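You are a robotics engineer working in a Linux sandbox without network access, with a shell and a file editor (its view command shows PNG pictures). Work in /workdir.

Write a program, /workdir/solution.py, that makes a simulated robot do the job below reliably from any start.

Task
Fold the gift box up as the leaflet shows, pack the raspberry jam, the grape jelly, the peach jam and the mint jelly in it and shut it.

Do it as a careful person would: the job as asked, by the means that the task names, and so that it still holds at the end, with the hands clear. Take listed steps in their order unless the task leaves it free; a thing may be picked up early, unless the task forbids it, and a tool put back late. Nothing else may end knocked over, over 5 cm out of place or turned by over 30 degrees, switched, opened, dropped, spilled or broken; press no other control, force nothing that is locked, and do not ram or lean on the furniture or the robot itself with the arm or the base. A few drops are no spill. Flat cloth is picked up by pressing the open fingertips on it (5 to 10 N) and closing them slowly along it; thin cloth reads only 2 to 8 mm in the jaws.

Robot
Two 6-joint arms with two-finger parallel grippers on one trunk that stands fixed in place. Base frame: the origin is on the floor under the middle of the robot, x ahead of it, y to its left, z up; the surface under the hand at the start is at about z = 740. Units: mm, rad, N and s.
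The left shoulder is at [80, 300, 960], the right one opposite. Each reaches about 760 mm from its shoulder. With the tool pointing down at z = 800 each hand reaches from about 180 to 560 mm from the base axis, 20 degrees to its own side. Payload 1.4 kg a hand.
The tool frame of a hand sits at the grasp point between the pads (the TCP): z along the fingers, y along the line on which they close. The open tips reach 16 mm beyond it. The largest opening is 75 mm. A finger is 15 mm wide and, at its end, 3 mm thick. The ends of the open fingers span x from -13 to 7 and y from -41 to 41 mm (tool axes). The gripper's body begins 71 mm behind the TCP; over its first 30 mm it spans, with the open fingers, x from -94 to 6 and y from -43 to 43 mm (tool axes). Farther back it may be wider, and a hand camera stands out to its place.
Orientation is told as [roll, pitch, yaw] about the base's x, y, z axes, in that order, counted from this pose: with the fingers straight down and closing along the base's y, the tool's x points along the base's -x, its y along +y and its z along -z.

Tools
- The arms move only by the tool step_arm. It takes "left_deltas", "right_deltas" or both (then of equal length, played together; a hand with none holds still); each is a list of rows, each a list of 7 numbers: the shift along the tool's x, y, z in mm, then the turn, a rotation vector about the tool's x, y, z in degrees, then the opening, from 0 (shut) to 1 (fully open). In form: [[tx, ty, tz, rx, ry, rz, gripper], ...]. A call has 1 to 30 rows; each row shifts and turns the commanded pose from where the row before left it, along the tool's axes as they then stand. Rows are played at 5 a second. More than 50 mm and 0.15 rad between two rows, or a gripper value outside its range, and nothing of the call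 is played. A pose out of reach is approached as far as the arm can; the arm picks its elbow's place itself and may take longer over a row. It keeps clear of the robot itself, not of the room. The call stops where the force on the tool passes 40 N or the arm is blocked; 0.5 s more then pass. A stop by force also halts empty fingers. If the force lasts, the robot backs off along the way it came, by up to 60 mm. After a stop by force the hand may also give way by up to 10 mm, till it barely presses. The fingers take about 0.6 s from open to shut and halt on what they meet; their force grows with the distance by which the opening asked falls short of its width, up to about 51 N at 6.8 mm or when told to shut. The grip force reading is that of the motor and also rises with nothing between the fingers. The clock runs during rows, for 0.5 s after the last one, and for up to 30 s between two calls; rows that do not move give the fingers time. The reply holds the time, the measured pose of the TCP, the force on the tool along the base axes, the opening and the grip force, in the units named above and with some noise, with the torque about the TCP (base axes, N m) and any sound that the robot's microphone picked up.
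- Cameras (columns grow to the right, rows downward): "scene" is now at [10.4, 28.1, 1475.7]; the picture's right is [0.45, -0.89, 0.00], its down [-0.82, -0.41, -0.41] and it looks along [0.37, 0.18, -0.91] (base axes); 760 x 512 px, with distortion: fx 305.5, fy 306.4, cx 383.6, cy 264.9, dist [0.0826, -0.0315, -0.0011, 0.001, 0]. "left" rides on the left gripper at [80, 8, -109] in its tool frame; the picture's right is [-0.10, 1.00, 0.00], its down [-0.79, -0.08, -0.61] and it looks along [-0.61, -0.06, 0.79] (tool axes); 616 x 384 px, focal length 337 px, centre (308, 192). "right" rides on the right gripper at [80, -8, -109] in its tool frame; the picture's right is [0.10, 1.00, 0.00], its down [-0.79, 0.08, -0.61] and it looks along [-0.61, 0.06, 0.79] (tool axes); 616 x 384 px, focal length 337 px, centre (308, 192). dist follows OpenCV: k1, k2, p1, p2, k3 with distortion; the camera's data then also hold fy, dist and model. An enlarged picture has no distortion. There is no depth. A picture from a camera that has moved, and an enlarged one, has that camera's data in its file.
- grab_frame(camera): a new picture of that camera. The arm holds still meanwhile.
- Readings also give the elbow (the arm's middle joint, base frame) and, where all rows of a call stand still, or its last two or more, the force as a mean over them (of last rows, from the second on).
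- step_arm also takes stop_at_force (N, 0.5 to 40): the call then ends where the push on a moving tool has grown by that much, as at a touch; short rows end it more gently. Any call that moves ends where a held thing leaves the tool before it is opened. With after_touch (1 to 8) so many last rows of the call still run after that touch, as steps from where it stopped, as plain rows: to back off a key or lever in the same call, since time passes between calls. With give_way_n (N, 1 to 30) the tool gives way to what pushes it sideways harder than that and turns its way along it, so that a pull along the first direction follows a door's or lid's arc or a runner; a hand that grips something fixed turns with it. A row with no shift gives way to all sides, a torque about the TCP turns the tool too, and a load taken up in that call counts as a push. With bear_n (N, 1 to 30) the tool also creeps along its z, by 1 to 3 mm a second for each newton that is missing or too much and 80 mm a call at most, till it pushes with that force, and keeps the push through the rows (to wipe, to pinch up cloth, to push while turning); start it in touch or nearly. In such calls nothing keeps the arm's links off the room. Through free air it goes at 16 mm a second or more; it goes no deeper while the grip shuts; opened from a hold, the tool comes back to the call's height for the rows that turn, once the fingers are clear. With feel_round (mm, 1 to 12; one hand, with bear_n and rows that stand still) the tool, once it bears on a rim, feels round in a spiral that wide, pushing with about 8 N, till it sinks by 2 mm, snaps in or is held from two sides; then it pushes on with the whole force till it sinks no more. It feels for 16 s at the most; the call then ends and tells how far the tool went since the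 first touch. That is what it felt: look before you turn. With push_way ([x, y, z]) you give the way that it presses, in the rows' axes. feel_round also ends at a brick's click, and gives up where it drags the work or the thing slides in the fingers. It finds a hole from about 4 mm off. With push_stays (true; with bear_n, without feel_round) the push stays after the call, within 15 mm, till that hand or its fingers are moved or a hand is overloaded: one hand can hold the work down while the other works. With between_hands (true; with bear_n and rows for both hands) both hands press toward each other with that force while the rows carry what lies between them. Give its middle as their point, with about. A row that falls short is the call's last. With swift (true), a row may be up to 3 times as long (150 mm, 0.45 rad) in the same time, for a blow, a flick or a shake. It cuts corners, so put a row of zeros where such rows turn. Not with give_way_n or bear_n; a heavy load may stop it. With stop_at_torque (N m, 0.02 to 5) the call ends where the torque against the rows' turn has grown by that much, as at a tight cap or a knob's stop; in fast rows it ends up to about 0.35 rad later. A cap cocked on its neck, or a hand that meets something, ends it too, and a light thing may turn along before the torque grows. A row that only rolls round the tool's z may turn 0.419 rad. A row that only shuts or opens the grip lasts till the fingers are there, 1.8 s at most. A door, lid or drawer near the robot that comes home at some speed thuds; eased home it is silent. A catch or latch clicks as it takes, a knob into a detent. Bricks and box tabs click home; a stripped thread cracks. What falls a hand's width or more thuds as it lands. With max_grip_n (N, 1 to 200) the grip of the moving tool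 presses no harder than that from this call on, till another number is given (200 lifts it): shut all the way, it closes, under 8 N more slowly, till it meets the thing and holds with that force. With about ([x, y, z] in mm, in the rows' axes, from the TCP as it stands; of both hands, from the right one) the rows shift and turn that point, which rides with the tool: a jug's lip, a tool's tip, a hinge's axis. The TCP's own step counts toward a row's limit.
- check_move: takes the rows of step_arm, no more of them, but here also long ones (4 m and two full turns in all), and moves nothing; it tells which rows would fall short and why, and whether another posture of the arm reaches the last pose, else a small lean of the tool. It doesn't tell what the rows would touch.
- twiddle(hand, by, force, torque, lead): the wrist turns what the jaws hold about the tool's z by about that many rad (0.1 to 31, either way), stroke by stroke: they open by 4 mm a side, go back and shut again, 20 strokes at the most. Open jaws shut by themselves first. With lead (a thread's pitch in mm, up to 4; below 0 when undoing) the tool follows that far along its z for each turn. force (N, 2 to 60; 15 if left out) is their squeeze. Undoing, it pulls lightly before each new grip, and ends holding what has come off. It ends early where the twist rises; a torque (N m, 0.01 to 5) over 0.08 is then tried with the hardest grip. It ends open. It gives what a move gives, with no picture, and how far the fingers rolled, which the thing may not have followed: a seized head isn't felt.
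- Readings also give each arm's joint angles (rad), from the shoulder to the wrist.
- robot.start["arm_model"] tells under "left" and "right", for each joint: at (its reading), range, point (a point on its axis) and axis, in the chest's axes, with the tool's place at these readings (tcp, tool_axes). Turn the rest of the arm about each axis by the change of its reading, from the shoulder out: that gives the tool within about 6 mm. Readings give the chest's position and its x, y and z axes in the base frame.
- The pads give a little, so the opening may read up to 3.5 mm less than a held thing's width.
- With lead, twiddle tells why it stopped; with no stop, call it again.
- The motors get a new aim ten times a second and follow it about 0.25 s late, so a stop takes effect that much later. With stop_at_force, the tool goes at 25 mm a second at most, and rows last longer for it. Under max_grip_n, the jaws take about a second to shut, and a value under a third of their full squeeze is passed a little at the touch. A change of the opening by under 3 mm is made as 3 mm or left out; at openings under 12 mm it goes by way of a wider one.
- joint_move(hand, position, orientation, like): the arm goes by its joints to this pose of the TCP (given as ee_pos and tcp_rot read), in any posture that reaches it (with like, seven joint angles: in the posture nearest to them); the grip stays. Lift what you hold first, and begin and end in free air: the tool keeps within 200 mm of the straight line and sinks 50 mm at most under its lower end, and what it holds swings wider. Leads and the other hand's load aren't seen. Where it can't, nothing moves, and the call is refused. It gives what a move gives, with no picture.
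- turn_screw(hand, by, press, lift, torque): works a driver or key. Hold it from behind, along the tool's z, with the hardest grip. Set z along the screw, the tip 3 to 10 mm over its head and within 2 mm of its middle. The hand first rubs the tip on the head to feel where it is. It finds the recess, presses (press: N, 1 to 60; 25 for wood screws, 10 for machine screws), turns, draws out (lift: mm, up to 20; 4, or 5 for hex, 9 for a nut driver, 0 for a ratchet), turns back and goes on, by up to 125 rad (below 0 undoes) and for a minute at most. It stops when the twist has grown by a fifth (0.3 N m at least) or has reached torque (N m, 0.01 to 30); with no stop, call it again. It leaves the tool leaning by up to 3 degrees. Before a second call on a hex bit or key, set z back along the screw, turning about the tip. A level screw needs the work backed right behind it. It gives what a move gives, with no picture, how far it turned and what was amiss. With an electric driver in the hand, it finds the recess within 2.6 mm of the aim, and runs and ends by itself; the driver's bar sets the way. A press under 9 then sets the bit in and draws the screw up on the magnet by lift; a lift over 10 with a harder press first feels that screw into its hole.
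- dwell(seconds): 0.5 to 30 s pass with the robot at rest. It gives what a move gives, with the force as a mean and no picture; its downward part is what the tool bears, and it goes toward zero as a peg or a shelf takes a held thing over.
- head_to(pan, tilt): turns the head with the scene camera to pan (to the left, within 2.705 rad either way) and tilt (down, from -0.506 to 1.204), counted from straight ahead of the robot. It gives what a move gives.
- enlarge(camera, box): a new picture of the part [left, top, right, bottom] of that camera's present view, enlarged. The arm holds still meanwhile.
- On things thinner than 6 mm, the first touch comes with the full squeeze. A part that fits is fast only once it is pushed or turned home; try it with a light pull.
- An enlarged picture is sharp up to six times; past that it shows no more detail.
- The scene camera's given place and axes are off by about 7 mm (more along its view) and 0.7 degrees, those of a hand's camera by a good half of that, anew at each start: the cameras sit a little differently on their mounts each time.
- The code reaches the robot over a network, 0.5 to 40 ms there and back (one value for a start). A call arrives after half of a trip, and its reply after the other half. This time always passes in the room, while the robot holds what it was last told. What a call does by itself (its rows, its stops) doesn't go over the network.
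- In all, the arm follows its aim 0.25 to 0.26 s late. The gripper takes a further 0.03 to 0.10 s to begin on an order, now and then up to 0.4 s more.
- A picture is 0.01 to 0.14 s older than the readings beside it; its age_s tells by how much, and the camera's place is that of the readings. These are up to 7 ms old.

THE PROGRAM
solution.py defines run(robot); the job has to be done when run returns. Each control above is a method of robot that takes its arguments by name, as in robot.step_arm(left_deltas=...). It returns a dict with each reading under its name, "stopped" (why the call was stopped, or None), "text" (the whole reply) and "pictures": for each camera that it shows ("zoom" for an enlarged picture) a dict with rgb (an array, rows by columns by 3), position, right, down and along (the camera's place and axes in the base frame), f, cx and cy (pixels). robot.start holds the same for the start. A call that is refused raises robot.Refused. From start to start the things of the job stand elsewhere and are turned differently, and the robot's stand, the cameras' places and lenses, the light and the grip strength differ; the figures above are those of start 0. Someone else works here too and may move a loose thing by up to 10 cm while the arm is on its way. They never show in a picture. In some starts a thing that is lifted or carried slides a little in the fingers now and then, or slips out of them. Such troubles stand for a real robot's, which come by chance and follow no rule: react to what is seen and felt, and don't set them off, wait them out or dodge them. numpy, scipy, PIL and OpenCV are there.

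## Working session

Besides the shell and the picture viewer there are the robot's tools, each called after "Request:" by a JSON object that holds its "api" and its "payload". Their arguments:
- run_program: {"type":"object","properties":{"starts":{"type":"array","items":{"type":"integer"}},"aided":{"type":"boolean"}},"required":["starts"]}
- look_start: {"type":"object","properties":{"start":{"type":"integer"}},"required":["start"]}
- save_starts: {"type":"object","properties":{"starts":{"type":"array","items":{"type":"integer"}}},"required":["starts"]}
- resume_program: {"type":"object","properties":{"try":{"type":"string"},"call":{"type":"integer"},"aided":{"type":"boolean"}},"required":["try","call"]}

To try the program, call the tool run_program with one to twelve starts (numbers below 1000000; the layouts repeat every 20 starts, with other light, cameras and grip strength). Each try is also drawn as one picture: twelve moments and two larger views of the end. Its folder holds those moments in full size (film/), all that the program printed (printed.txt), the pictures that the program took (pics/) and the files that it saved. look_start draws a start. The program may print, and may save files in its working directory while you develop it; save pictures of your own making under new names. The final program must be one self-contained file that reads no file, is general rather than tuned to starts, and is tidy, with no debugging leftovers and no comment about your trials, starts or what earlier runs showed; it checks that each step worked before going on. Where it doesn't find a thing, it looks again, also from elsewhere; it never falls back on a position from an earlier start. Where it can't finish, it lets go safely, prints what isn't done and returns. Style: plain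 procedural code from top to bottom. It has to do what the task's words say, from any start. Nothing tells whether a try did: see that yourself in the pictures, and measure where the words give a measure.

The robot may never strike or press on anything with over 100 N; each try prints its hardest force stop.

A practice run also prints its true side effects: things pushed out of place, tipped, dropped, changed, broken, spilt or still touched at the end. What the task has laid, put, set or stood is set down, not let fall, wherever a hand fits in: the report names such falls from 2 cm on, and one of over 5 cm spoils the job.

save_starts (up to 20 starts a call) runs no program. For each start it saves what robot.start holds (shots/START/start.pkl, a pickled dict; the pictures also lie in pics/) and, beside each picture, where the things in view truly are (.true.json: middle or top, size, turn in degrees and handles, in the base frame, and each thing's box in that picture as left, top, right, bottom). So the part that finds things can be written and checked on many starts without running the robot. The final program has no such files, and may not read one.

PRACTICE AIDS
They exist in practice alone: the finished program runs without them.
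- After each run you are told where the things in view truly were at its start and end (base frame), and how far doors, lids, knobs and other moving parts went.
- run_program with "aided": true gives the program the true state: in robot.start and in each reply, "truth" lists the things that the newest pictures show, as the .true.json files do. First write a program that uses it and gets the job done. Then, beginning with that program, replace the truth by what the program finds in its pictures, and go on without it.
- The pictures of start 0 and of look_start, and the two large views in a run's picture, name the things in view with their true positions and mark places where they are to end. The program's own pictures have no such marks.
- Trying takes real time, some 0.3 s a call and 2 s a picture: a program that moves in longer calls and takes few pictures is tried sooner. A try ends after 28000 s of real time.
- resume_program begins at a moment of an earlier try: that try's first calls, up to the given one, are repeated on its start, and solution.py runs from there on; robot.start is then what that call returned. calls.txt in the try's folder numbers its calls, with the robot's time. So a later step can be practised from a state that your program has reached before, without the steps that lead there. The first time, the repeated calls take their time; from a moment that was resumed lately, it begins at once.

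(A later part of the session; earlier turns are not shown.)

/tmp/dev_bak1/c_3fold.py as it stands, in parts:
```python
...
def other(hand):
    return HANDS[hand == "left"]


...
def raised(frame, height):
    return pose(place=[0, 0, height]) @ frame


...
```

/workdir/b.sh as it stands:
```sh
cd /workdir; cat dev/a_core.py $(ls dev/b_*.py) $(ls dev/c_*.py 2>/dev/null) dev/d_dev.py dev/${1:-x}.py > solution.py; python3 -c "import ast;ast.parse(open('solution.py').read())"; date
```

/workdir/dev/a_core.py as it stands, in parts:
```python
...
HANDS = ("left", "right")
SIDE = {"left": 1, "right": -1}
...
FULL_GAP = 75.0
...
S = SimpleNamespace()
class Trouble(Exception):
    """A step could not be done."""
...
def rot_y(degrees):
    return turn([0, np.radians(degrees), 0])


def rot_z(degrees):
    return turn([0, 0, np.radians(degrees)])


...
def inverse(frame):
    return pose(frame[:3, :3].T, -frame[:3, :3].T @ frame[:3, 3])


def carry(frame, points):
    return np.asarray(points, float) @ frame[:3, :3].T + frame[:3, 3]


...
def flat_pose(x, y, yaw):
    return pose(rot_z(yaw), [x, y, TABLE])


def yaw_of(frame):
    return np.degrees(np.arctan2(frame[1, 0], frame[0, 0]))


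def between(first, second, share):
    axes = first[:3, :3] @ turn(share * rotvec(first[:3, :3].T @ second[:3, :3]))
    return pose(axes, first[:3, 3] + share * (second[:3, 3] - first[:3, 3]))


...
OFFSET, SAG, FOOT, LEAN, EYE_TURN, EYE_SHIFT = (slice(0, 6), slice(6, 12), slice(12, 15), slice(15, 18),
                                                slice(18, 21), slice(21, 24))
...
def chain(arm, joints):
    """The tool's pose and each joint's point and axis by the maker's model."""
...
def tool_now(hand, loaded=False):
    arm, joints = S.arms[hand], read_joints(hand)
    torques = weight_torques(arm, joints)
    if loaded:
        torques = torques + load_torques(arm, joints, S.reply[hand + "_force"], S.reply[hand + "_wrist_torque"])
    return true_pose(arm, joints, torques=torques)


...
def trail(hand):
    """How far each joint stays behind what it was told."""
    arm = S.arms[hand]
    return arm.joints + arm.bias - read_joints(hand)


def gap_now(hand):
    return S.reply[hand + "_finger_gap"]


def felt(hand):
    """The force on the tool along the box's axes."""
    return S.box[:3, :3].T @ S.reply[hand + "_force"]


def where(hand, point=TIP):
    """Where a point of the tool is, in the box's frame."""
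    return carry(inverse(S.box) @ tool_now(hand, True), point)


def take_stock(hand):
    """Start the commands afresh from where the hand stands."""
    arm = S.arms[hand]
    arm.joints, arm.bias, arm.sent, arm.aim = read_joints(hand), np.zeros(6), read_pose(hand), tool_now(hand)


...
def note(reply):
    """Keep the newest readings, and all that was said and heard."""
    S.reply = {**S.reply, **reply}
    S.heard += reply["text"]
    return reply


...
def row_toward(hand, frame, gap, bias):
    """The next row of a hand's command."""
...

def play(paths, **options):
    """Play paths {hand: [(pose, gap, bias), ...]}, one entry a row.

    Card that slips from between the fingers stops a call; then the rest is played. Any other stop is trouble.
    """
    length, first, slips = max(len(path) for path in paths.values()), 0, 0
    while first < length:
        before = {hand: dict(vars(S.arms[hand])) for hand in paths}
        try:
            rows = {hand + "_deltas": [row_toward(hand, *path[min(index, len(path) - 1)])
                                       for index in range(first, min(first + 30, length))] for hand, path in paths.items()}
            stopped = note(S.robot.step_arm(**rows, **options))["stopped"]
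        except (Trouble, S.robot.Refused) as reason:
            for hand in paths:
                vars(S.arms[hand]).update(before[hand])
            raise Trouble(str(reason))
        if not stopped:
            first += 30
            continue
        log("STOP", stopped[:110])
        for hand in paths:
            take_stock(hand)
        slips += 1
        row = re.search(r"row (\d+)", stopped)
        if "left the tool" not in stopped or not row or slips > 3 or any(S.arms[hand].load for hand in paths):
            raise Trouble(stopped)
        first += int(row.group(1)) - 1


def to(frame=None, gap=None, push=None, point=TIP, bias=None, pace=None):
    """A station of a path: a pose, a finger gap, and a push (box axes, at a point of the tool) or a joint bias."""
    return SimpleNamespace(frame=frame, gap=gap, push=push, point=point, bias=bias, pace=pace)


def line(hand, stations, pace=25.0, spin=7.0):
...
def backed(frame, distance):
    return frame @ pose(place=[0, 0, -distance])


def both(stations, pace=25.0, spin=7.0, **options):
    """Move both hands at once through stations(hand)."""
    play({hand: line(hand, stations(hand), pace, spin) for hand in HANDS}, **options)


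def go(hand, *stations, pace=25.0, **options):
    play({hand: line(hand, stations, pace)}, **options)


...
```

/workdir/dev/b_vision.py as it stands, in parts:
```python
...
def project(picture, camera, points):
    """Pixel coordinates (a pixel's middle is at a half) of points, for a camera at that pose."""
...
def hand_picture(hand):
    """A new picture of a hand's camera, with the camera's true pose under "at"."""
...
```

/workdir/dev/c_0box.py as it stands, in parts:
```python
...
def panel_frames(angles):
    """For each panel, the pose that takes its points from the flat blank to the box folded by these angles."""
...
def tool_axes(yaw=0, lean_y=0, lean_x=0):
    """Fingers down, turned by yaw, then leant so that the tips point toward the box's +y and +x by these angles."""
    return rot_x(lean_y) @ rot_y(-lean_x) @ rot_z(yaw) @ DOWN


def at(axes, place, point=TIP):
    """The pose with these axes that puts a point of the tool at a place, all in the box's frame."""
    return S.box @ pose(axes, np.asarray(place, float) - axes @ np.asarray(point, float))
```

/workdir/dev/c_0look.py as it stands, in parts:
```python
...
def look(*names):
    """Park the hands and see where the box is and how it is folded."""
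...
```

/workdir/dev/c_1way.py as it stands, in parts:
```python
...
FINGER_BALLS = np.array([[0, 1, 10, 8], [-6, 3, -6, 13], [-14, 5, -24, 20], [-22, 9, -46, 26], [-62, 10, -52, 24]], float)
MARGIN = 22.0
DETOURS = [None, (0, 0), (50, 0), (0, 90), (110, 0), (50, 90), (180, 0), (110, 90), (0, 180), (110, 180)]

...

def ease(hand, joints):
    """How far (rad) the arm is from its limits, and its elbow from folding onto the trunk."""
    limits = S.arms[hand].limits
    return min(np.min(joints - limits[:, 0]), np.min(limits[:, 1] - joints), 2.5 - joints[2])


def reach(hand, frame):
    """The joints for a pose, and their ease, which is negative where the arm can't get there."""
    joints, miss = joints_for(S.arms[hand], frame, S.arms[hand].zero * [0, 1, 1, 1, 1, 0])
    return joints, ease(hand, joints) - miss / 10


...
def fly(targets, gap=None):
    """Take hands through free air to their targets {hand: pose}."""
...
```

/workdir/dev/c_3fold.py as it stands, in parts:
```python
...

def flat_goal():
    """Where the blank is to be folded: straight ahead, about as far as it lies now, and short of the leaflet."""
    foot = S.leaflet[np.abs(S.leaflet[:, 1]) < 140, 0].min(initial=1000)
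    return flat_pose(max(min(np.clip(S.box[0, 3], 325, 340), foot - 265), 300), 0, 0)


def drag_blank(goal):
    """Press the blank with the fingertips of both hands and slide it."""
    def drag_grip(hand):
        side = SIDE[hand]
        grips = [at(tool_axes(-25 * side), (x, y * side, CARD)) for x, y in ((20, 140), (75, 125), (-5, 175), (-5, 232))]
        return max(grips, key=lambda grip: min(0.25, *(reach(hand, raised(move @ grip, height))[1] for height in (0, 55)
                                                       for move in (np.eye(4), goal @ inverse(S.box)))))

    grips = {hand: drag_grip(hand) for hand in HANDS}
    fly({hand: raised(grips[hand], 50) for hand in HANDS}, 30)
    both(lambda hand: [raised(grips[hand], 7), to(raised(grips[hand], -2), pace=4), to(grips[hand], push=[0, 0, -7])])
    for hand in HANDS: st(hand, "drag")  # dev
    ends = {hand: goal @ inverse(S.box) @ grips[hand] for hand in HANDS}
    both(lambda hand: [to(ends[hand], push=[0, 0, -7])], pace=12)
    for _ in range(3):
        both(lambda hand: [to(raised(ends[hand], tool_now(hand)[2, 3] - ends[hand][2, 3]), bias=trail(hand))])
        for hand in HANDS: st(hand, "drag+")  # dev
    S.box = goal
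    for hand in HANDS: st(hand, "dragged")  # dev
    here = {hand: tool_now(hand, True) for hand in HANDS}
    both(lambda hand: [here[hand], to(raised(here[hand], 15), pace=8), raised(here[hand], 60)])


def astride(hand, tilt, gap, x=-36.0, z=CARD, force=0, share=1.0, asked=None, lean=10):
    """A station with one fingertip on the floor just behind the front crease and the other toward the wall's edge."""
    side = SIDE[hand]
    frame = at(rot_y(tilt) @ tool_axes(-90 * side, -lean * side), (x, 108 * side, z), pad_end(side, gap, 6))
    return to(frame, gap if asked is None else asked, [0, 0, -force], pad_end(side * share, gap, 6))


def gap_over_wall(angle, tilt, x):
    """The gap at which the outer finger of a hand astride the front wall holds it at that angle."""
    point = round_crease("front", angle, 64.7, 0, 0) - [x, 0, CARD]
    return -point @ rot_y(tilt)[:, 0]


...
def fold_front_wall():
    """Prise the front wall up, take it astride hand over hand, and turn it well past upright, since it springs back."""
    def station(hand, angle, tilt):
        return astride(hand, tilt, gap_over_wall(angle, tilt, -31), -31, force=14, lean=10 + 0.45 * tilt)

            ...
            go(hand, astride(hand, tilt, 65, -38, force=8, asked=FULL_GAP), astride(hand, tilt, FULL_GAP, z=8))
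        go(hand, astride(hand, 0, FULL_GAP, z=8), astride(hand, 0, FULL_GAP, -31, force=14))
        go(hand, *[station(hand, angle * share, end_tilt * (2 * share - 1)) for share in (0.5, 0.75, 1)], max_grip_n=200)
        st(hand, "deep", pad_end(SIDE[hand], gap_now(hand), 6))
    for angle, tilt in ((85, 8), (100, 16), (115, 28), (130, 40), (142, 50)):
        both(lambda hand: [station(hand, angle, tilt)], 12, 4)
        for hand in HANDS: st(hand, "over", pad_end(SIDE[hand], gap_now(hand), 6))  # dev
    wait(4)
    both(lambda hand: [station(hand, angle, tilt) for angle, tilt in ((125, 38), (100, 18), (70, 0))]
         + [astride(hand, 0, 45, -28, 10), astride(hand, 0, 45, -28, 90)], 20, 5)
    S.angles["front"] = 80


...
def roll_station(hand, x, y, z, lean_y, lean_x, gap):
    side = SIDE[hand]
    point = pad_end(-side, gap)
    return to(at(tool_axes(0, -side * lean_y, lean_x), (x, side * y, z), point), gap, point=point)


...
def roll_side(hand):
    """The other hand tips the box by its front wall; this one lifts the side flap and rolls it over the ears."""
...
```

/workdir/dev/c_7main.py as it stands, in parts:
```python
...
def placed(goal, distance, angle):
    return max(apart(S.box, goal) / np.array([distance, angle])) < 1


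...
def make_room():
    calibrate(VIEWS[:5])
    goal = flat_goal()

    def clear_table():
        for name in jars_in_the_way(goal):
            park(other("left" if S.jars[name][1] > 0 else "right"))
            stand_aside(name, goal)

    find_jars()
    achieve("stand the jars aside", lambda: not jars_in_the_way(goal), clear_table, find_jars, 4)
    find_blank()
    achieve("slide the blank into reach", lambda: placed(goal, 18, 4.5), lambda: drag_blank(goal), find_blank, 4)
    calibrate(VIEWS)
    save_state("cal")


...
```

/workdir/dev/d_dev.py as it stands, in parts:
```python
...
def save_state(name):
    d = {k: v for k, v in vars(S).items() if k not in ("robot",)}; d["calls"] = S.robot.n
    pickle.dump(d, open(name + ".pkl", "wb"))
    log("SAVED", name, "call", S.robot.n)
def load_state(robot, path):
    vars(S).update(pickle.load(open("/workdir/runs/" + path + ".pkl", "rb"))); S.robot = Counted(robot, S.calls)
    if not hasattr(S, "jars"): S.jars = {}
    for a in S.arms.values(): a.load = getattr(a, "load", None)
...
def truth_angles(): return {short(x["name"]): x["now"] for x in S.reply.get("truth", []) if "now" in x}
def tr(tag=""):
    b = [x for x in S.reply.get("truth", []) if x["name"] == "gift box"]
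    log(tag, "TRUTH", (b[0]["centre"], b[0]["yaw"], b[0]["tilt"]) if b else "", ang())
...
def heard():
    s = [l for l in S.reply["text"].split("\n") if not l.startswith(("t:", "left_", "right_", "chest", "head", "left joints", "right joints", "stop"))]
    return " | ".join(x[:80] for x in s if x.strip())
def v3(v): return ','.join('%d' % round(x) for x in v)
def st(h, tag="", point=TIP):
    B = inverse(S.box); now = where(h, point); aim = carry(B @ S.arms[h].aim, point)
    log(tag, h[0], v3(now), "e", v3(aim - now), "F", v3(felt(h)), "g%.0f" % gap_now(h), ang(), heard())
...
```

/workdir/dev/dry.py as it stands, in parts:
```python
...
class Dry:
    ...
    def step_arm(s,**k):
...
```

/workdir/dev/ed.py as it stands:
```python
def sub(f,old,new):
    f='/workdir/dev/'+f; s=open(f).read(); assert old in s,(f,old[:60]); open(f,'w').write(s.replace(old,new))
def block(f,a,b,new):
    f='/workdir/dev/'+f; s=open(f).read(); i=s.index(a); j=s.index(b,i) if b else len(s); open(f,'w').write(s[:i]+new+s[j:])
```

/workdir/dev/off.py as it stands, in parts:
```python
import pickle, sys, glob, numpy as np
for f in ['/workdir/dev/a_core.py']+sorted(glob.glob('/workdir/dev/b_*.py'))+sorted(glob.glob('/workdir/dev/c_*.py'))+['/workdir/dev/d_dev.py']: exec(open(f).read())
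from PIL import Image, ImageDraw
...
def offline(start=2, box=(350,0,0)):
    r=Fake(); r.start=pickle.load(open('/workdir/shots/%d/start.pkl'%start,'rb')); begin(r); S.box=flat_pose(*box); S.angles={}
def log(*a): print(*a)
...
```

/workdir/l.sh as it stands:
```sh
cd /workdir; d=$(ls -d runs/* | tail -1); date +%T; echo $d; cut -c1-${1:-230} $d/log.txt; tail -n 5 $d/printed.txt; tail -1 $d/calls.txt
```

View /tmp/a.png

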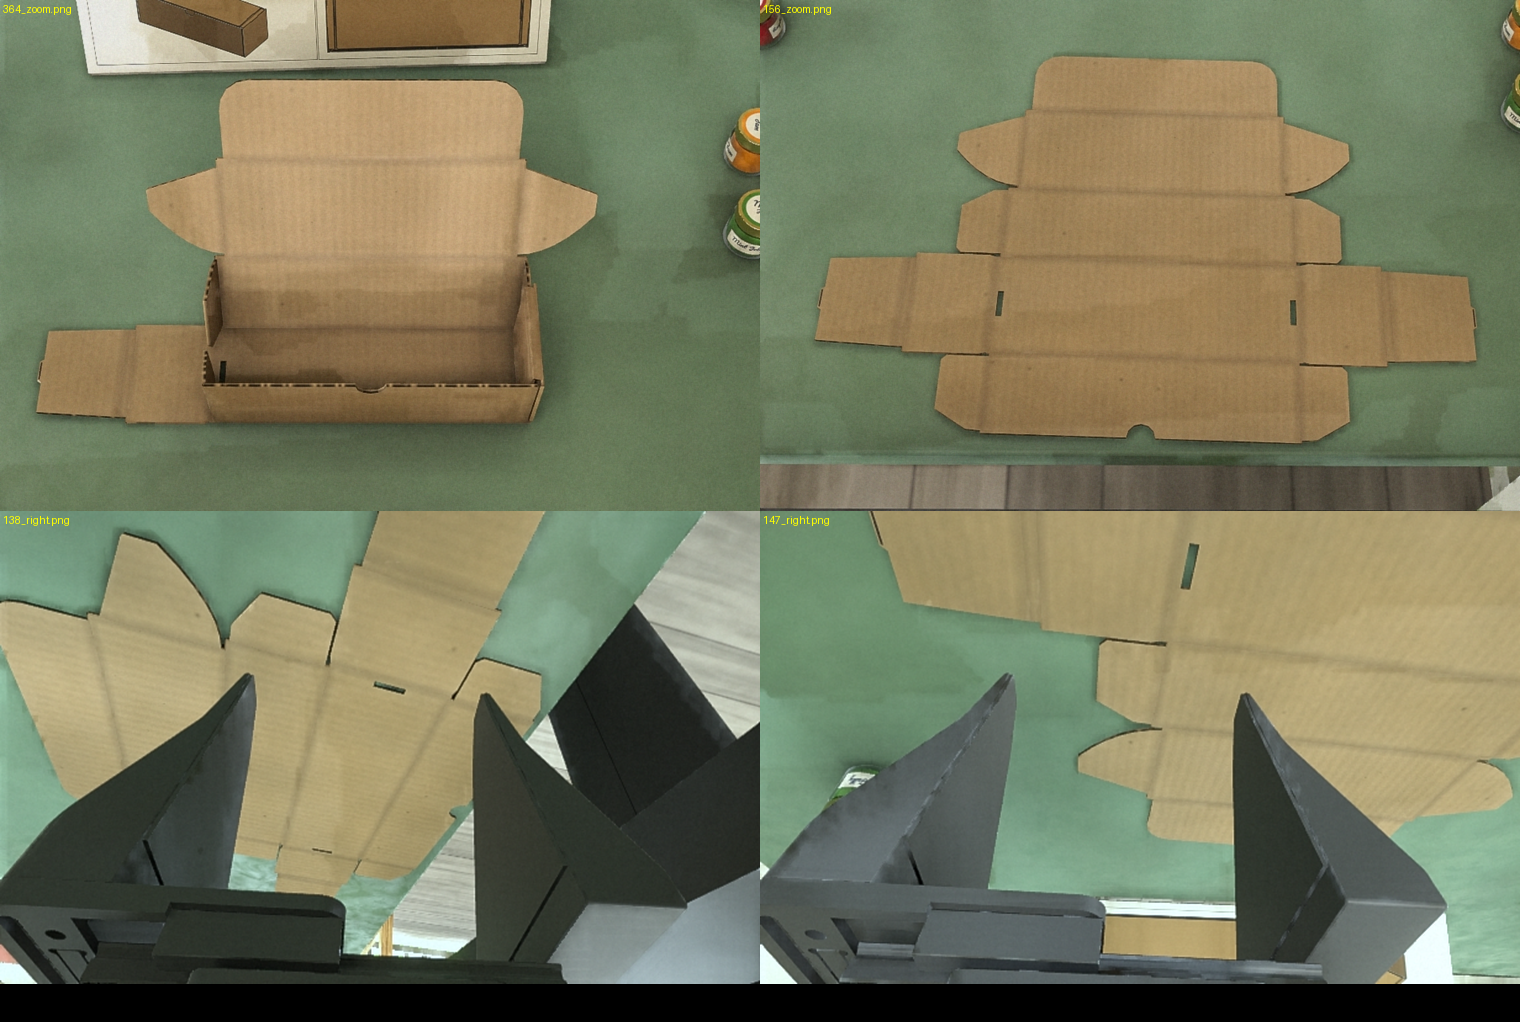

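```bash
cd /workdir; cat > /tmp/e.py <<'EOF'
exec(open('/workdir/dev/ed.py').read())
block('a_core.py','def play(paths','def to(frame','''def play(paths, **options):
    """Play paths {hand: [(pose, gap, bias), ...]}, one entry a row.

    Card that slips from between the fingers ends a call, and so does a row that falls short; then the rest is
    played. Any other stop is trouble.
    """
    length, first, halts = max(len(path) for path in paths.values()), 0, 0
    while first < length:
        before = {hand: dict(vars(S.arms[hand])) for hand in paths}
        try:
            rows = {hand + "_deltas": [row_toward(hand, *path[min(index, len(path) - 1)])
                                       for index in range(first, min(first + 30, length))] for hand, path in paths.items()}
            reply = note(S.robot.step_arm(**rows, **options))
        except (Trouble, S.robot.Refused) as reason:
            for hand in paths:
                vars(S.arms[hand]).update(before[hand])
            raise Trouble(str(reason))
        short = re.search(r"\\w+ hand out of reach.*", reply["text"])
        halt = reply["stopped"] or (short and short.group())
        if not halt:
            first += 30
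            continue
        log("STOP", halt[:200 if short else 110])
        for hand in paths:
            take_stock(hand)
        halts += 1
        row = re.search(r"row (\\d+)", halt)
        slipped = "left the tool" in halt and not any(S.arms[hand].load for hand in paths)
        if not row or halts > 3 or reply["stopped"] and not slipped:
            raise Trouble(halt)
        first += int(row.group(1)) - slipped


''')
block('c_1way.py','def ease(hand','def reach(hand','''def trunk_room(hand, joints):
    """How far the hand is from the plate that the arms stand on, as the robot itself reckons it."""
    x, _, z = carry(chain(S.arms[hand], joints)[0], HAND_CORNERS).T
    return np.maximum(x - PLATE_FRONT, z - PLATE_TOP).min()


def ease(hand, joints):
    """How far (rad) the arm is from its limits, its elbow from folding up, and its hand from the trunk."""
    limits = S.arms[hand].limits
    return min(np.min(joints - limits[:, 0]), np.min(limits[:, 1] - joints), 2.5 - joints[2], trunk_room(hand, joints) / 150)


''')
sub('c_1way.py','MARGIN = 22.0\n','''HAND_CORNERS = np.array([[x, side * y, z] for side in (1, -1) for x, y, z in (
    (0, 41, 16), (6, 63, -71), (-72, 63, -71), (84, 8, -109))], float)
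PLATE_FRONT, PLATE_TOP = 162.0, 864.0
MARGIN = 22.0
''')
block('c_3fold.py','def flat_goal','def drag_blank','''def room_astride(box):
    """How far from the trunk the hands are when they stand astride the flat front wall of a blank that lies there."""
    move = box @ inverse(S.box)
    return min(trunk_room(hand, reach(hand, move @ astride(hand, -2, FULL_GAP).frame)[0]) for hand in HANDS)


def flat_goal():
    """Where the blank is to be folded: straight ahead, clear of the trunk and, if there is room, of the leaflet."""
    nearest = 320 - room_astride(flat_pose(320, 0, 0))
    foot = S.leaflet[np.abs(S.leaflet[:, 1]) < 100, 0].min(initial=1000)
    return flat_pose(np.clip(foot - 253, nearest + 10, nearest + 30), 0, 0)


''')
sub('c_3fold.py','''    both(lambda hand: [station(hand, angle, tilt) for angle, tilt in ((125, 38), (100, 18), (70, 0))]''','''    both(lambda hand: [station(hand, *step, 4) for step in ((125, 38), (100, 18), (70, 0))]''')
sub('c_3fold.py','''    def station(hand, angle, tilt):
        return astride(hand, tilt, gap_over_wall(angle, tilt, -31), -31, force=14, lean=10 + 0.45 * tilt)''','''    def station(hand, angle, tilt, force=14):
        return astride(hand, tilt, gap_over_wall(angle, tilt, -31), -31, force=force, lean=12 + 0.4 * tilt)''')
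sub('c_7main.py','''lambda: placed(goal, 18, 4.5), lambda: drag_blank(goal), find_blank, 4)''','''lambda: placed(goal, 18, 4.5) and room_astride(S.box) > 2,
            lambda: drag_blank(goal), find_blank, 4)''')
EOF
python3 /tmp/e.py; cat > /tmp/t.py <<'EOF'
exec(open('/workdir/dev/off.py').read())
offline(14,(0,0,0))
for c in [(-90,-2,10,108,3,228),(-90,-2,10,108,60,221.5),(-90,-2,10,108,100,205.5),(-90,-6,10,108,3,234.5),(-90,8,10,108,3,214.5),(-90,20,10,108,3,197.5),(-90,38,10,108,3,180.5),(-110,-2,0,108,3,254.5),(-110,-2,30,108,3,239.5),(-100,-2,10,108,3,240),(-80,-2,10,108,3,229.5),(-70,-2,0,108,3,224.5),(-70,-2,30,108,3,237.5),(0,-2,10,108,3,252),(0,-2,30,108,3,262)]:
    yaw,tilt,lean,y,z,x=c; T=at(rot_y(tilt)@rot_z(yaw+90)@tool_axes(-90,-lean) if yaw else rot_y(tilt)@tool_axes(0,-lean),(x,y,z)); X,_,Z=carry(T,HAND_CORNERS).T
    print(c,np.maximum(X-PLATE_FRONT,Z-PLATE_TOP).min().round(1))
for r in (11,12,14,16,18,2):
    vars(S).update(pickle.load(open('/workdir/runs/047_start%d/cal.pkl'%r,'rb'))); print(r,S.box[:2,3],yaw_of(S.box).round(1),'room',room_astride(S.box).round(1),'goal',flat_goal()[0,3].round(),room_astride(flat_goal()).round(1),[a.fit[FOOT].round() for a in S.arms.values()])
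EOF
python3 /tmp/t.py; grep SAVED runs/047_start16/log.txt runs/047_start12/log.txt | grep -E "left_ears|side_wall0"
```

```text
(-90, -2, 10, 108, 3, 228) -0.4
(-90, -2, 10, 108, 60, 221.5) 18.4
(-90, -2, 10, 108, 100, 205.5) 2.5
(-90, -6, 10, 108, 3, 234.5) -0.4
(-90, 8, 10, 108, 3, 214.5) 1.9
(-90, 20, 10, 108, 3, 197.5) -3.0
(-90, 38, 10, 108, 3, 180.5) -13.8
(-110, -2, 0, 108, 3, 254.5) 5.7
(-110, -2, 30, 108, 3, 239.5) 8.0
(-100, -2, 10, 108, 3, 240) 2.9
(-80, -2, 10, 108, 3, 229.5) -1.1
(-70, -2, 0, 108, 3, 224.5) -1.8
(-70, -2, 30, 108, 3, 237.5) -2.8
(0, -2, 10, 108, 3, 252) 1.7
(0, -2, 30, 108, 3, 262) 12.1
11 [304. -10.] -4.2 room -16.8 goal 325.0 10.0 [array([ 1., -1.,  3.]), array([10., -5., -3.])]
12 [340.    8.5] 1.4 room 31.5 goal 336.0 30.3 [array([10., 14.,  0.]), array([-4., 11.,  0.])]
14 [292.3   1.6] -0.2 room -4.6 goal 312.0 14.5 [array([-18.,   9.,   0.]), array([-13.,   4.,  -1.])]
16 [343.2  13.4] -1.8 room 36.2 goal 336.0 30.4 [array([ 3.,  7., -3.]), array([ 9.,  4., -3.])]
18 [324.6   8.1] 1.0 room 1.6 goal 354.0 30.2 [array([17., -3., -1.]), array([ 21., -10.,  -1.])]
2 [349.1  -1.2] 0.2 room 41.6 goal 338.0 30.3 [array([-7.,  4.,  1.]), array([ 9.,  2., -1.])]
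runs/047_start16/log.txt: 409.1 SAVED turn_the_left_ears_in0 call 292
runs/047_start16/log.txt: 466.2 SAVED lock_the_right_side_wall0 call 331
runs/047_start12/log.txt: 467.9 SAVED turn_the_left_ears_in0 call 322
runs/047_start12/log.txt: 527.6 SAVED lock_the_right_side_wall0 call 365
```

```bash
cd /workdir; for s in 11 14 18 16; do echo $s; grep -E "blank |drag" runs/047_start$s/log.txt | grep -v "drag+" | cut -c1-70 | sed 's/  */ /g' | tail -n +3 | head -14; done
```

```text
11
 100.2 blank [304.7 -25. ] -8.0 0.8 767
 100.2 ===== slide the blank into reach 0
 104.8 drag l 19,140,3 e 1,0,0 F -1,0,7 g30 
 104.8 drag r 20,-139,3 e 0,-1,0 F 0,1,9 g30 
 108.5 dragged l 23,140,3 e -3,0,-1 F 5,-5,10 g30 
 108.5 dragged r 20,-138,3 e 0,-2,0 F -2,1,6 g30 
 113.6 blank [304. -10.] -4.2 0.8 752
 171.5 blank [304. -10.] -4.2 0.8 754
14
 100.5 blank [247.8 10. ] -0.5 0.7 646
 100.5 ===== slide the blank into reach 0
 104.8 drag l 20,140,4 e 0,0,-1 F -1,1,6 g30 
 104.8 drag r 20,-140,4 e 0,0,-1 F 0,0,8 g30 
 108.5 dragged l 23,139,3 e -3,1,-1 F -1,1,8 g30 
 108.5 dragged r 19,-141,3 e 1,1,0 F -2,-2,6 g30 
 113.4 blank [292.3 1.6] -0.2 0.8 707
 169.7 blank [292.3 1.6] -0.2 0.8 707
18
 91.5 blank [316. 157.1] -0.3 0.8 764
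 91.5 ===== slide the blank into reach 0
 96.5 drag l 19,139,4 e 1,1,-1 F -1,-1,9 g30 
 96.5 drag r 19,-139,2 e 1,-1,1 F 0,0,9 g30 
 102.3 dragged l 21,139,4 e -1,1,-1 F -1,-1,7 g30 
 102.3 dragged r 22,-144,3 e -2,4,0 F 2,1,7 g30 
 107.2 blank [321.6 36.3] 1.0 0.8 839
 107.2 ===== slide the blank into reach 1
 112.1 drag l 22,139,4 e -2,1,-1 F 0,-2,8 g30 
 112.1 drag r 20,-138,3 e 0,-2,0 F 1,2,5 g30 
 115.6 dragged l 20,138,4 e 0,2,-1 F -1,0,7 g30 
 115.6 dragged r 21,-141,3 e -1,1,0 F 0,2,6 g30 
 120.5 blank [324.6 8.1] 1.0 0.8 837
 177.4 blank [324.6 8.1] 1.0 0.8 837
16
 84.6 blank [448. 212.7] -25.6 0.9 804
 84.6 ===== slide the blank into reach 0
 90.1 drag l 23,140,4 e -3,0,-1 F 3,1,10 g30 
 90.1 drag r -4,-179,2 e -1,4,1 F 0,-2,7 g30 
 97.8 dragged l 17,136,4 e 3,4,-1 F 0,0,7 g30 
 97.8 dragged r 1,-172,4 e -6,-3,-1 F 3,4,15 g30 
 102.9 blank [348.3 57.4] -4.5 0.9 818
 102.9 ===== slide the blank into reach 1
 107.6 drag l 19,138,4 e 1,2,-1 F -1,0,9 g30 
 107.6 drag r 20,-141,3 e 0,1,0 F 0,0,7 g30 
 111.5 dragged l 14,141,4 e 6,-1,0 F -4,4,6 g30 
 111.5 dragged r 22,-142,3 e -2,2,-1 F 2,2,12 g30 
 116.7 blank [343.1 13.4] -1.8 0.9 821
 174.4 blank [343.2 13.4] -1.8 0.9 820
```

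```bash
cd /workdir; cat > /tmp/e.py <<'EOF'
exec(open('/workdir/dev/ed.py').read())
sub('c_3fold.py','nearest + 10, nearest + 30','nearest + 14, nearest + 30')
sub('c_7main.py','room_astride(S.box) > 2','room_astride(S.box) > 6')
sub('c_3fold.py','''"""Press the blank with the fingertips of both hands and slide it."""''','''"""Press the blank with the fingertips of both hands and slide it. They go a fifth farther, since they slip on it."""
    move = between(S.box, goal, 1.2) @ inverse(S.box)
''')
sub('c_3fold.py','''reach(hand, raised(move @ grip, height))[1] for height in (0, 55)
                                                       for move in (np.eye(4), goal @ inverse(S.box)))))''','''reach(hand, raised(frame, height))[1]
                                                       for height in (0, 55) for frame in (grip, move @ grip))))''')
sub('c_3fold.py','''ends = {hand: goal @ inverse(S.box) @ grips[hand] for hand in HANDS}''','''ends = {hand: move @ grips[hand] for hand in HANDS}''')
sub('c_3fold.py','''    for _ in range(3):
        both(lambda hand: [to(raised(ends[hand], tool_now(hand)[2, 3] - ends[hand][2, 3]), bias=trail(hand))])
        for hand in HANDS: st(hand, "drag+")  # dev
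''','''    for _ in range(3):
        both(lambda hand: [to(raised(ends[hand], tool_now(hand)[2, 3] - ends[hand][2, 3]), bias=trail(hand))])
''')
open('/workdir/dev/d_dev.py','a').write('''

def peek(hand):
    h = other(hand); side = SIDE[hand]
    fly({h: at(tool_axes(90 * side, 22 * side), (-2, side * 30, 85))}, FULL_GAP)
    p = hand_picture(h); u, v = project(p, p["at"], carry(S.box, [0, 115 * side, 5]))
    note(S.robot.enlarge(camera=h, box=[int(u - 48), int(v - 30), int(u + 48), int(v + 30)])); tr("peek")
''')
EOF
python3 /tmp/e.py; cat > dev/x.py <<'EOF'
def run(robot):
    load_state(robot, "047_start16/turn_the_left_ears_in0")
    roll_side("right"); look("right outer"); peek("right"); save_state("rolled")
EOF
sh b.sh
```

```text
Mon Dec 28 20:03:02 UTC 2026
```

Request:
{"api": "resume_program", "payload": {"try": "047_start16", "call": 292, "aided": true}}

```text
start 16: the program ran to its end; ended at 456 s after 33 calls; force stops 1, the hardest at 48 N; side effects: none; picture: runs/051_start16/film.png
truly, at the start (base frame, mm): gift box middle [453.0, 206.0, 741.0], turned -115.0 degrees; raspberry jam middle [615.0, 406.0, 761.0], turned 9.0 degrees; gift box inside top [457.0, 204.0, 743.0], turned -115.0 degrees; grape jelly middle [531.0, 527.0, 761.0], turned -154.0 degrees; peach jam middle [518.0, -124.0, 761.0], turned 162.0 degrees; mint jelly middle [434.0, -214.0, 761.0], turned -114.0 degrees; gift box right inner wall middle [356.0, 1.0, 741.0], turned to -0.0 degrees (shut 90.0, open 0.0); gift box right wall top middle [371.0, 32.0, 741.0], turned to -0.0 degrees (shut 90.0, open 0.0); gift box right outer wall middle [386.0, 65.0, 741.0], turned to -0.0 degrees (shut 90.0, open 0.0); gift box right front ear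 middle [329.0, 112.0, 741.0], turned to -0.0 degrees (shut 90.0, open 0.0); gift box right back ear middle [459.0, 50.0, 741.0], turned to 0.0 degrees (shut 90.0, open 0.0); gift box right lid wing middle [526.0, 22.0, 741.0], turned to 0.0 degrees (shut 90.0, open 0.0); gift box front wall middle [387.0, 237.0, 741.0], turned to -0.0 degrees (shut 90.0, open 0.0); gift box left front ear middle [447.0, 361.0, 741.0], turned to -0.0 degrees (shut 90.0, open 0.0); gift box back wall middle [520.0, 174.0, 741.0], turned to -0.0 degrees (shut 90.0, open 0.0); gift box left inner wall middle [551.0, 411.0, 741.0], turned to -0.0 degrees (shut 90.0, open 0.0)
truly, at the end (base frame, mm): gift box middle [405.0, -5.0, 741.0], turned -90.0 degrees; gift box inside top [409.0, -5.0, 743.0], turned -90.0 degrees; grape jelly middle [531.0, 527.0, 761.0], turned -154.0 degrees; peach jam middle [622.0, -337.0, 761.0], turned 163.0 degrees; mint jelly middle [536.0, -324.0, 761.0], turned -114.0 degrees; gift box front wall middle [364.0, -5.0, 774.0], turned to 89.4 degrees (shut 90.0, open 0.0); gift box back wall middle [462.0, -5.0, 770.0], turned to 61.6 degrees (shut 90.0, open 0.0); gift box lid middle [497.0, -4.0, 834.0], turned to 0.3 degrees (shut 90.0, open 0.0); gift box right wall top middle [406.0, -125.0, 807.0], turned to 81.6 degrees (shut 90.0, open 0.0); gift box right inner wall middle [406.0, -121.0, 776.0], turned to 97.7 degrees (shut 90.0, open 0.0); gift box right outer wall middle [406.0, -128.0, 774.0], turned to 89.6 degrees (shut 90.0, open 0.0); gift box right front ear middle [382.0, -125.0, 772.0], turned to 89.3 degrees (shut 90.0, open 0.0); gift box right back ear middle [446.0, -125.0, 777.0], turned to 89.1 degrees (shut 90.0, open 0.0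); gift box tuck flap middle [529.0, -4.0, 895.0], turned to 0.5 degrees (shut 90.0, open 0.0); gift box right lid wing middle [496.0, -139.0, 833.0], turned to 1.0 degrees (shut 90.0, open 0.0); gift box left front ear middle [381.0, 117.0, 772.0], turned to 84.2 degrees (shut 90.0, open 0.0)
truly, parts that move: gift box right inner wall turns from 90 (shut) to 0 (open) degrees: -0 at the start, -0 to 112.4 on the way, 97.7 at the end; gift box right wall top turns from 90 (shut) to 0 (open) degrees: -0 at the start, -0.1 to 99.4 on the way, 81.6 at the end; gift box right outer wall turns from 90 (shut) to 0 (open) degrees: -0 at the start, -0.2 to 90.4 on the way, 89.6 at the end; gift box right front ear turns from 90 (shut) to 0 (open) degrees: -0 at the start, -2.6 to 143.9 on the way, 89.3 at the end; gift box right back ear turns from 90 (shut) to 0 (open) degrees: 0 at the start, -1.5 to 143.2 on the way, 89.1 at the end; gift box right lid wing turns from 90 (shut) to 0 (open) degrees: 0 at the start, 0 to 1.1 on the way, 1 at the end; gift box front wall turns from 90 (shut) to 0 (open) degrees: -0 at the start, -0 to 125.2 on the way, 89.4 at the end; gift box left front ear turns from 90 (shut) to 0 (open) degrees: -0 at the start, -1.9 to 146.8 on the way, 84.2 at the end
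```

```bash
cd /workdir; sh l.sh 150 | tail -12; d=$(ls -d runs/* | tail -1); ls $d/pics | tail -4
```

```text
 431.1  f r 10,-93,110 e 0,1,1 F 1,-2,0 g69 RBE=90 RI=13 RO=90 RT=26 
 432.0  f r 13,-74,93 e -1,0,-1 F -2,-2,1 g69 RT=52 
 432.9  f r 15,-66,73 e -3,-2,-3 F 1,1,0 g64 RT=78 
 434.4  f r 12,-68,56 e 0,-2,-1 F 0,0,0 g58 RBE=88 RI=12 RO=88 RT=97 
 435.6  f r 13,-73,43 e -1,-2,-2 F 1,0,2 g53 RBE=89 RI=25 RO=90 RT=99 
 436.9  f r 12,-82,28 e 0,-2,-1 F -1,0,2 g44 RI=44 
 437.6  f r 11,-92,18 e 1,-1,0 F -1,1,1 g32 RI=60 
 441.6 drag r 21,-117,29 e -11,-2,-11 F -12,-2,25 g9 RI=99 RT=81 heard: click
 449.4 LOOK 399,2,0 true 405,-5,0 front=89 back=62 RO=90(90)
 455.6 peek TRUTH ([405.0, -5.0, 741.0], -90.0, 0) 
 455.6 SAVED rolled call 325
325 455.6 s enlarge
368_left.json
368_left.png
369_zoom.json
369_zoom.png
```

View /workdir/runs/051_start16/pics/369_zoom.png

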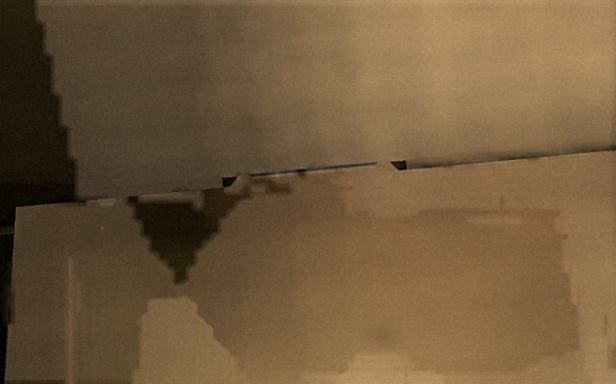

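```bash
cd /workdir; python3 - <<'EOF'
import pickle,glob
for r,f in (('047_start16','look_0325'),('047_start12','look_0359'),('047_start2','look_0299'),('047_start2','look_0305'),('047_start2','look_0335')):
    fs=sorted(glob.glob('runs/%s/look_*.pkl'%r))
    for f in fs:
        d=pickle.load(open(f,'rb'))
        if any('outer' in n for n in d['names']): print(f,{k:v for k,v in d['seen'].items() if k.split()[-1] in('outer','top','inner') and v>20 or k in('front','back')})
    if r=='047_start2': break
EOF
```

```text
runs/047_start16/look_0323.pkl {'right top': 69.6, 'right outer': 89.8, 'right inner': 109.0}
runs/047_start16/look_0331.pkl {'right top': 69.8, 'right outer': 89.8, 'right inner': 108.6}
runs/047_start16/look_0339.pkl {'right top': 69.9, 'right outer': 89.8, 'right inner': 108.3}
runs/047_start16/look_0347.pkl {'right top': 70.0, 'right outer': 89.8, 'right inner': 108.1}
runs/047_start16/look_0355.pkl {'right top': 70.0, 'right outer': 89.8, 'right inner': 107.9}
runs/047_start12/look_0355.pkl {'right top': 69.6, 'right outer': 89.8, 'right inner': 109.1}
runs/047_start12/look_0365.pkl {'right top': 69.8, 'right outer': 89.8, 'right inner': 108.7}
runs/047_start12/look_0373.pkl {'right top': 69.9, 'right outer': 89.8, 'right inner': 108.5}
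runs/047_start12/look_0383.pkl {'right top': 69.9, 'right outer': 89.8, 'right inner': 108.2}
runs/047_start12/look_0393.pkl {'right top': 70.0, 'right outer': 89.8, 'right inner': 107.9}
runs/047_start2/look_0299.pkl {'right top': 79.1, 'right outer': 89.6, 'right inner': 100.1}
runs/047_start2/look_0305.pkl {'right top': 92.2, 'right outer': 89.5, 'right inner': 87.2}
runs/047_start2/look_0335.pkl {'left top': 77.2, 'right top': 92.1, 'left outer': 89.7, 'right outer': 89.6, 'left inner': 102.0, 'right inner': 87.2}
runs/047_start2/look_0341.pkl {'left top': 94.9, 'right top': 92.1, 'left outer': 89.6, 'right outer': 89.6, 'left inner': 84.6, 'right inner': 87.2}
```

```bash
cd /workdir; cat >> dev/d_dev.py <<'EOF'

def tab(hand, tag=""):
    A = truth_angles(); names = [hand + " " + n for n in ("outer", "top", "inner")]
    if not all(n in A for n in names): return log(tag, "tab unseen", list(A))
    p = carry(panel_frames({n: A[n] for n in names})[names[2]], [0, 261.3 * SIDE[hand], 1.5])
    log(tag, "tab y %.2f z %.2f" % (abs(p[1]), p[2]), "top %.1f" % A[names[1]], "hand", v3(where(hand)), "F", v3(felt(hand)), "g%.1f" % gap_now(hand), "N%.0f" % S.reply[hand + "_grip_force"], heard())
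EOF
cat > dev/x.py <<'EOF'
def pinch_side_wall(hand):
    def pinch(z):
        return to(roll_station(hand, 10, 114, z, 0, 35, 10).frame, 0)
    save_state("prepinch")
    go(hand, roll_station(hand, 10, 98, 32, 0, 35, 26), roll_station(hand, 10, 106, 34, 0, 35, 18)); tab(hand, "pre")
    for n in (2, 4, 6, 9, 13, 18, 25, 13, 8, 5, 3, 1.5):
        go(hand, pinch(34), to(), to(), max_grip_n=n); tab(hand, "n%d" % n)
    go(hand, tool_now(hand, True), to(gap=30), max_grip_n=200); tab(hand, "open")
    go(hand, backed(S.arms[hand].aim, 90))
def run(robot):
    load_state(robot, "047_start16/turn_the_left_ears_in0")
    roll_side("right")
EOF
sh b.sh
```

```text
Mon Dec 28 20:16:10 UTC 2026
```

Request:
{"api": "resume_program", "payload": {"try": "047_start16", "call": 292, "aided": true}}

```text
start 16: the program ran to its end; ended at 458 s after 37 calls; force stops 0; side effects: none; picture: runs/052_start16/film.png
truly, at the start (base frame, mm): gift box middle [453.0, 206.0, 741.0], turned -115.0 degrees; raspberry jam middle [615.0, 406.0, 761.0], turned 9.0 degrees; gift box inside top [457.0, 204.0, 743.0], turned -115.0 degrees; grape jelly middle [531.0, 527.0, 761.0], turned -154.0 degrees; peach jam middle [518.0, -124.0, 761.0], turned 162.0 degrees; mint jelly middle [434.0, -214.0, 761.0], turned -114.0 degrees; gift box right inner wall middle [356.0, 1.0, 741.0], turned to -0.0 degrees (shut 90.0, open 0.0); gift box right wall top middle [371.0, 32.0, 741.0], turned to -0.0 degrees (shut 90.0, open 0.0); gift box right outer wall middle [386.0, 65.0, 741.0], turned to -0.0 degrees (shut 90.0, open 0.0); gift box right front ear middle [329.0, 112.0, 741.0], turned to -0.0 degrees (shut 90.0, open 0.0); gift box right back ear middle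 [459.0, 50.0, 741.0], turned to 0.0 degrees (shut 90.0, open 0.0); gift box right lid wing middle [526.0, 22.0, 741.0], turned to 0.0 degrees (shut 90.0, open 0.0); gift box front wall middle [387.0, 237.0, 741.0], turned to -0.0 degrees (shut 90.0, open 0.0); gift box left front ear middle [447.0, 361.0, 741.0], turned to -0.0 degrees (shut 90.0, open 0.0); gift box back wall middle [520.0, 174.0, 741.0], turned to -0.0 degrees (shut 90.0, open 0.0); gift box left inner wall middle [551.0, 411.0, 741.0], turned to -0.0 degrees (shut 90.0, open 0.0)
truly, at the end (base frame, mm): gift box middle [400.0, -6.0, 741.0], turned -91.0 degrees; raspberry jam middle [625.0, 360.0, 761.0], turned 8.0 degrees; gift box inside top [404.0, -6.0, 743.0], turned -91.0 degrees; peach jam middle [622.0, -337.0, 761.0], turned 163.0 degrees; mint jelly middle [536.0, -324.0, 761.0], turned -114.0 degrees; gift box right inner wall middle [399.0, -138.0, 806.0], turned to 64.0 degrees (shut 90.0, open 0.0); gift box front wall middle [353.0, -5.0, 773.0], turned to 79.5 degrees (shut 90.0, open 0.0); gift box right front ear middle [369.0, -128.0, 775.0], turned to 82.3 degrees (shut 90.0, open 0.0); gift box right wall top middle [398.0, -169.0, 795.0], turned to 52.3 degrees (shut 90.0, open 0.0); gift box left front ear middle [372.0, 116.0, 775.0], turned to 84.2 degrees (shut 90.0, open 0.0); gift box right outer wall middle [398.0, -150.0, 767.0], turned to 50.7 degrees (shut 90.0, open 0.0); gift box right back ear middle [439.0, -129.0, 777.0], turned to 81.7 degrees (shut 90.0, open 0.0); gift box left back ear middle [442.0, 116.0, 777.0], turned to 81.8 degrees (shut 90.0, open 0.0); gift box back wall middle [457.0, -6.0, 770.0], turned to 61.4 degrees (shut 90.0, open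 0.0); gift box right lid wing middle [489.0, -142.0, 833.0], turned to 1.0 degrees (shut 90.0, open 0.0); gift box lid middle [492.0, -7.0, 834.0], turned to 0.3 degrees (shut 90.0, open 0.0)
truly, parts that move: gift box right inner wall turns from 90 (shut) to 0 (open) degrees: -0 at the start, -0 to 112 on the way, 64 at the end; gift box right wall top turns from 90 (shut) to 0 (open) degrees: -0 at the start, -0 to 99.5 on the way, 52.3 at the end; gift box right outer wall turns from 90 (shut) to 0 (open) degrees: -0 at the start, -0 to 90.4 on the way, 50.7 at the end; gift box right front ear turns from 90 (shut) to 0 (open) degrees: -0 at the start, -0 to 90 on the way, 82.3 at the end; gift box right back ear turns from 90 (shut) to 0 (open) degrees: 0 at the start, 0 to 90 on the way, 81.7 at the end; gift box right lid wing turns from 90 (shut) to 0 (open) degrees: 0 at the start, 0 to 1 on the way, 1 at the end; gift box front wall turns from 90 (shut) to 0 (open) degrees: -0 at the start, -0 to 91.1 on the way, 79.5 at the end; gift box left front ear turns from 90 (shut) to 0 (open) degrees: -0 at the start, -0 to 84.2 on the way, 84.2 at the end
```

```bash
cd /workdir; sh l.sh 150 | tail -18
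```

```text
 436.8  f r 12,-83,28 e 0,-1,-1 F 0,0,2 g42 RBE=89 RI=46 
 437.5  f r 12,-92,18 e 0,-1,0 F 0,2,1 g32 RI=60 
 437.5 SAVED prepinch call 313
 438.4 pre tab y 105.19 z 3.03 top 77.5 hand 9,-115,32 F 1,0,-1 g17.3 N1 
 439.6 n2 tab y 108.75 z 2.96 top 72.8 hand 11,-116,34 F 2,2,0 g13.9 N4 
 440.7 n4 tab y 108.75 z 2.97 top 72.7 hand 10,-117,33 F 0,1,0 g13.9 N5 
 441.9 n6 tab y 108.76 z 2.98 top 72.6 hand 10,-117,33 F 1,1,0 g13.9 N4 
 443.5 n9 tab y 117.00 z 2.85 top 68.0 hand 9,-119,33 F 0,1,0 g8.8 N12 
 444.7 n13 tab y 117.00 z 2.85 top 68.0 hand 9,-120,33 F 0,0,-1 g8.8 N12 
 445.8 n18 tab y 117.00 z 2.85 top 68.0 hand 9,-120,33 F 1,0,-1 g8.8 N16 
 446.9 n25 tab y 117.00 z 2.85 top 68.0 hand 10,-119,33 F 1,1,0 g8.8 N22 
 448.1 n13 tab y 117.00 z 2.85 top 68.0 hand 10,-119,33 F 0,1,0 g8.8 N12 
 449.2 n8 tab y 117.00 z 2.85 top 68.0 hand 10,-119,33 F 0,1,0 g8.8 N13 
 450.4 n5 tab y 117.00 z 2.85 top 68.0 hand 10,-119,33 F 1,1,-1 g9.2 N7 
 451.5 n3 tab y 117.00 z 2.85 top 68.0 hand 10,-119,33 F 0,2,0 g9.2 N7 
 452.6 n1 tab y 117.00 z 2.85 top 68.0 hand 10,-119,33 F 0,1,0 g9.2 N6 
 454.2 open tab y 96.15 z 6.72 top 69.6 hand 11,-117,34 F -1,1,1 g29.6 N0 
329 457.7 s step_arm
```

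```bash
cd /workdir; cat >> dev/d_dev.py <<'EOF'

def auto_state(robot, name):
    import glob
    for f in sorted(glob.glob("/workdir/runs/*/%s.pkl" % name))[::-1]:
        r = pickle.load(open(f, "rb"))["reply"]
        if abs(r["t"] - robot.start["t"]) < 1.5 and np.allclose(r["left_joint angles"], robot.start["left_joint angles"], atol=0.004) and np.allclose(r["right_joint angles"], robot.start["right_joint angles"], atol=0.004):
            load_state(robot, f[14:-4]); return log("state", f)
    raise RuntimeError("no state")
EOF
cat > dev/x.py <<'EOF'
def pinch_side_wall(hand):
    def pinch(z):
        return to(roll_station(hand, 10, 114, z, 0, 35, 10).frame, 0)
    go(hand, roll_station(hand, 10, 98, 32, 0, 35, 26), roll_station(hand, 10, 106, 34, 0, 35, 18)); tab(hand, "pre")
    go(hand, pinch(38), to(), to(), max_grip_n=12); tab(hand, "n12")
    for z in (35, 32, 29, 26, 23, 20, 16, 12):
        go(hand, pinch(z)); tab(hand, "z%d" % z)
    go(hand, tool_now(hand, True), to(gap=30), max_grip_n=200); tab(hand, "open")
    go(hand, backed(S.arms[hand].aim, 90))
def run(robot):
    auto_state(robot, "turn_the_left_ears_in0")
    roll_side("right")
EOF
sh b.sh
```

```text
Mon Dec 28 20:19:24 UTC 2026
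```

Request:
{"api": "resume_program", "payload": {"try": "047_start16", "call": 292, "aided": true}}

```text
start 16: the program ran to its end; ended at 451 s after 34 calls; force stops 0; side effects: none; picture: runs/053_start16/film.png
truly, at the start (base frame, mm): gift box middle [453.0, 206.0, 741.0], turned -115.0 degrees; raspberry jam middle [615.0, 406.0, 761.0], turned 9.0 degrees; gift box inside top [457.0, 204.0, 743.0], turned -115.0 degrees; grape jelly middle [531.0, 527.0, 761.0], turned -154.0 degrees; peach jam middle [518.0, -124.0, 761.0], turned 162.0 degrees; mint jelly middle [434.0, -214.0, 761.0], turned -114.0 degrees; gift box right inner wall middle [356.0, 1.0, 741.0], turned to -0.0 degrees (shut 90.0, open 0.0); gift box right wall top middle [371.0, 32.0, 741.0], turned to -0.0 degrees (shut 90.0, open 0.0); gift box right outer wall middle [386.0, 65.0, 741.0], turned to -0.0 degrees (shut 90.0, open 0.0); gift box right front ear middle [329.0, 112.0, 741.0], turned to -0.0 degrees (shut 90.0, open 0.0); gift box right back ear middle [459.0, 50.0, 741.0], turned to 0.0 degrees (shut 90.0, open 0.0); gift box right lid wing middle [526.0, 22.0, 741.0], turned to 0.0 degrees (shut 90.0, open 0.0); gift box front wall middle [387.0, 237.0, 741.0], turned to -0.0 degrees (shut 90.0, open 0.0); gift box left front ear middle [447.0, 361.0, 741.0], turned to -0.0 degrees (shut 90.0, open 0.0); gift box back wall middle [520.0, 174.0, 741.0], turned to -0.0 degrees (shut 90.0, open 0.0); gift box left inner wall middle [551.0, 411.0, 741.0], turned to -0.0 degrees (shut 90.0, open 0.0)
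truly, at the end (base frame, mm): gift box middle [403.0, -4.0, 741.0], turned -90.0 degrees; raspberry jam middle [625.0, 360.0, 761.0], turned 8.0 degrees; gift box inside top [407.0, -4.0, 743.0], turned -90.0 degrees; peach jam middle [622.0, -337.0, 761.0], turned 163.0 degrees; mint jelly middle [536.0, -324.0, 761.0], turned -114.0 degrees; gift box right wall top middle [404.0, -125.0, 807.0], turned to 82.4 degrees (shut 90.0, open 0.0); gift box right front ear middle [380.0, -125.0, 772.0], turned to 89.3 degrees (shut 90.0, open 0.0); gift box right inner wall middle [404.0, -121.0, 776.0], turned to 96.9 degrees (shut 90.0, open 0.0); gift box right outer wall middle [404.0, -128.0, 774.0], turned to 89.6 degrees (shut 90.0, open 0.0); gift box front wall middle [361.0, -5.0, 774.0], turned to 89.9 degrees (shut 90.0, open 0.0); gift box left front ear middle [378.0, 117.0, 772.0], turned to 84.2 degrees (shut 90.0, open 0.0); gift box right back ear middle [444.0, -124.0, 777.0], turned to 89.1 degrees (shut 90.0, open 0.0); gift box left back ear middle [442.0, 118.0, 777.0], turned to 81.8 degrees (shut 90.0, open 0.0); gift box back wall middle [460.0, -4.0, 770.0], turned to 61.5 degrees (shut 90.0, open 0.0); gift box right lid wing middle [494.0, -139.0, 833.0], turned to 1.0 degrees (shut 90.0, open 0.0); gift box lid middle [494.0, -4.0, 834.0], turned to 0.3 degrees (shut 90.0, open 0.0)
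truly, parts that move: gift box right inner wall turns from 90 (shut) to 0 (open) degrees: -0 at the start, -0 to 111 on the way, 96.9 at the end; gift box right wall top turns from 90 (shut) to 0 (open) degrees: -0 at the start, -0 to 99.4 on the way, 82.4 at the end; gift box right outer wall turns from 90 (shut) to 0 (open) degrees: -0 at the start, -0 to 90.4 on the way, 89.6 at the end; gift box right front ear turns from 90 (shut) to 0 (open) degrees: -0 at the start, -0 to 90 on the way, 89.3 at the end; gift box right back ear turns from 90 (shut) to 0 (open) degrees: 0 at the start, 0 to 90 on the way, 89.1 at the end; gift box right lid wing turns from 90 (shut) to 0 (open) degrees: 0 at the start, 0 to 1 on the way, 1 at the end; gift box front wall turns from 90 (shut) to 0 (open) degrees: -0 at the start, -0 to 91.3 on the way, 89.9 at the end; gift box left front ear turns from 90 (shut) to 0 (open) degrees: -0 at the start, -0 to 84.2 on the way, 84.2 at the end
```

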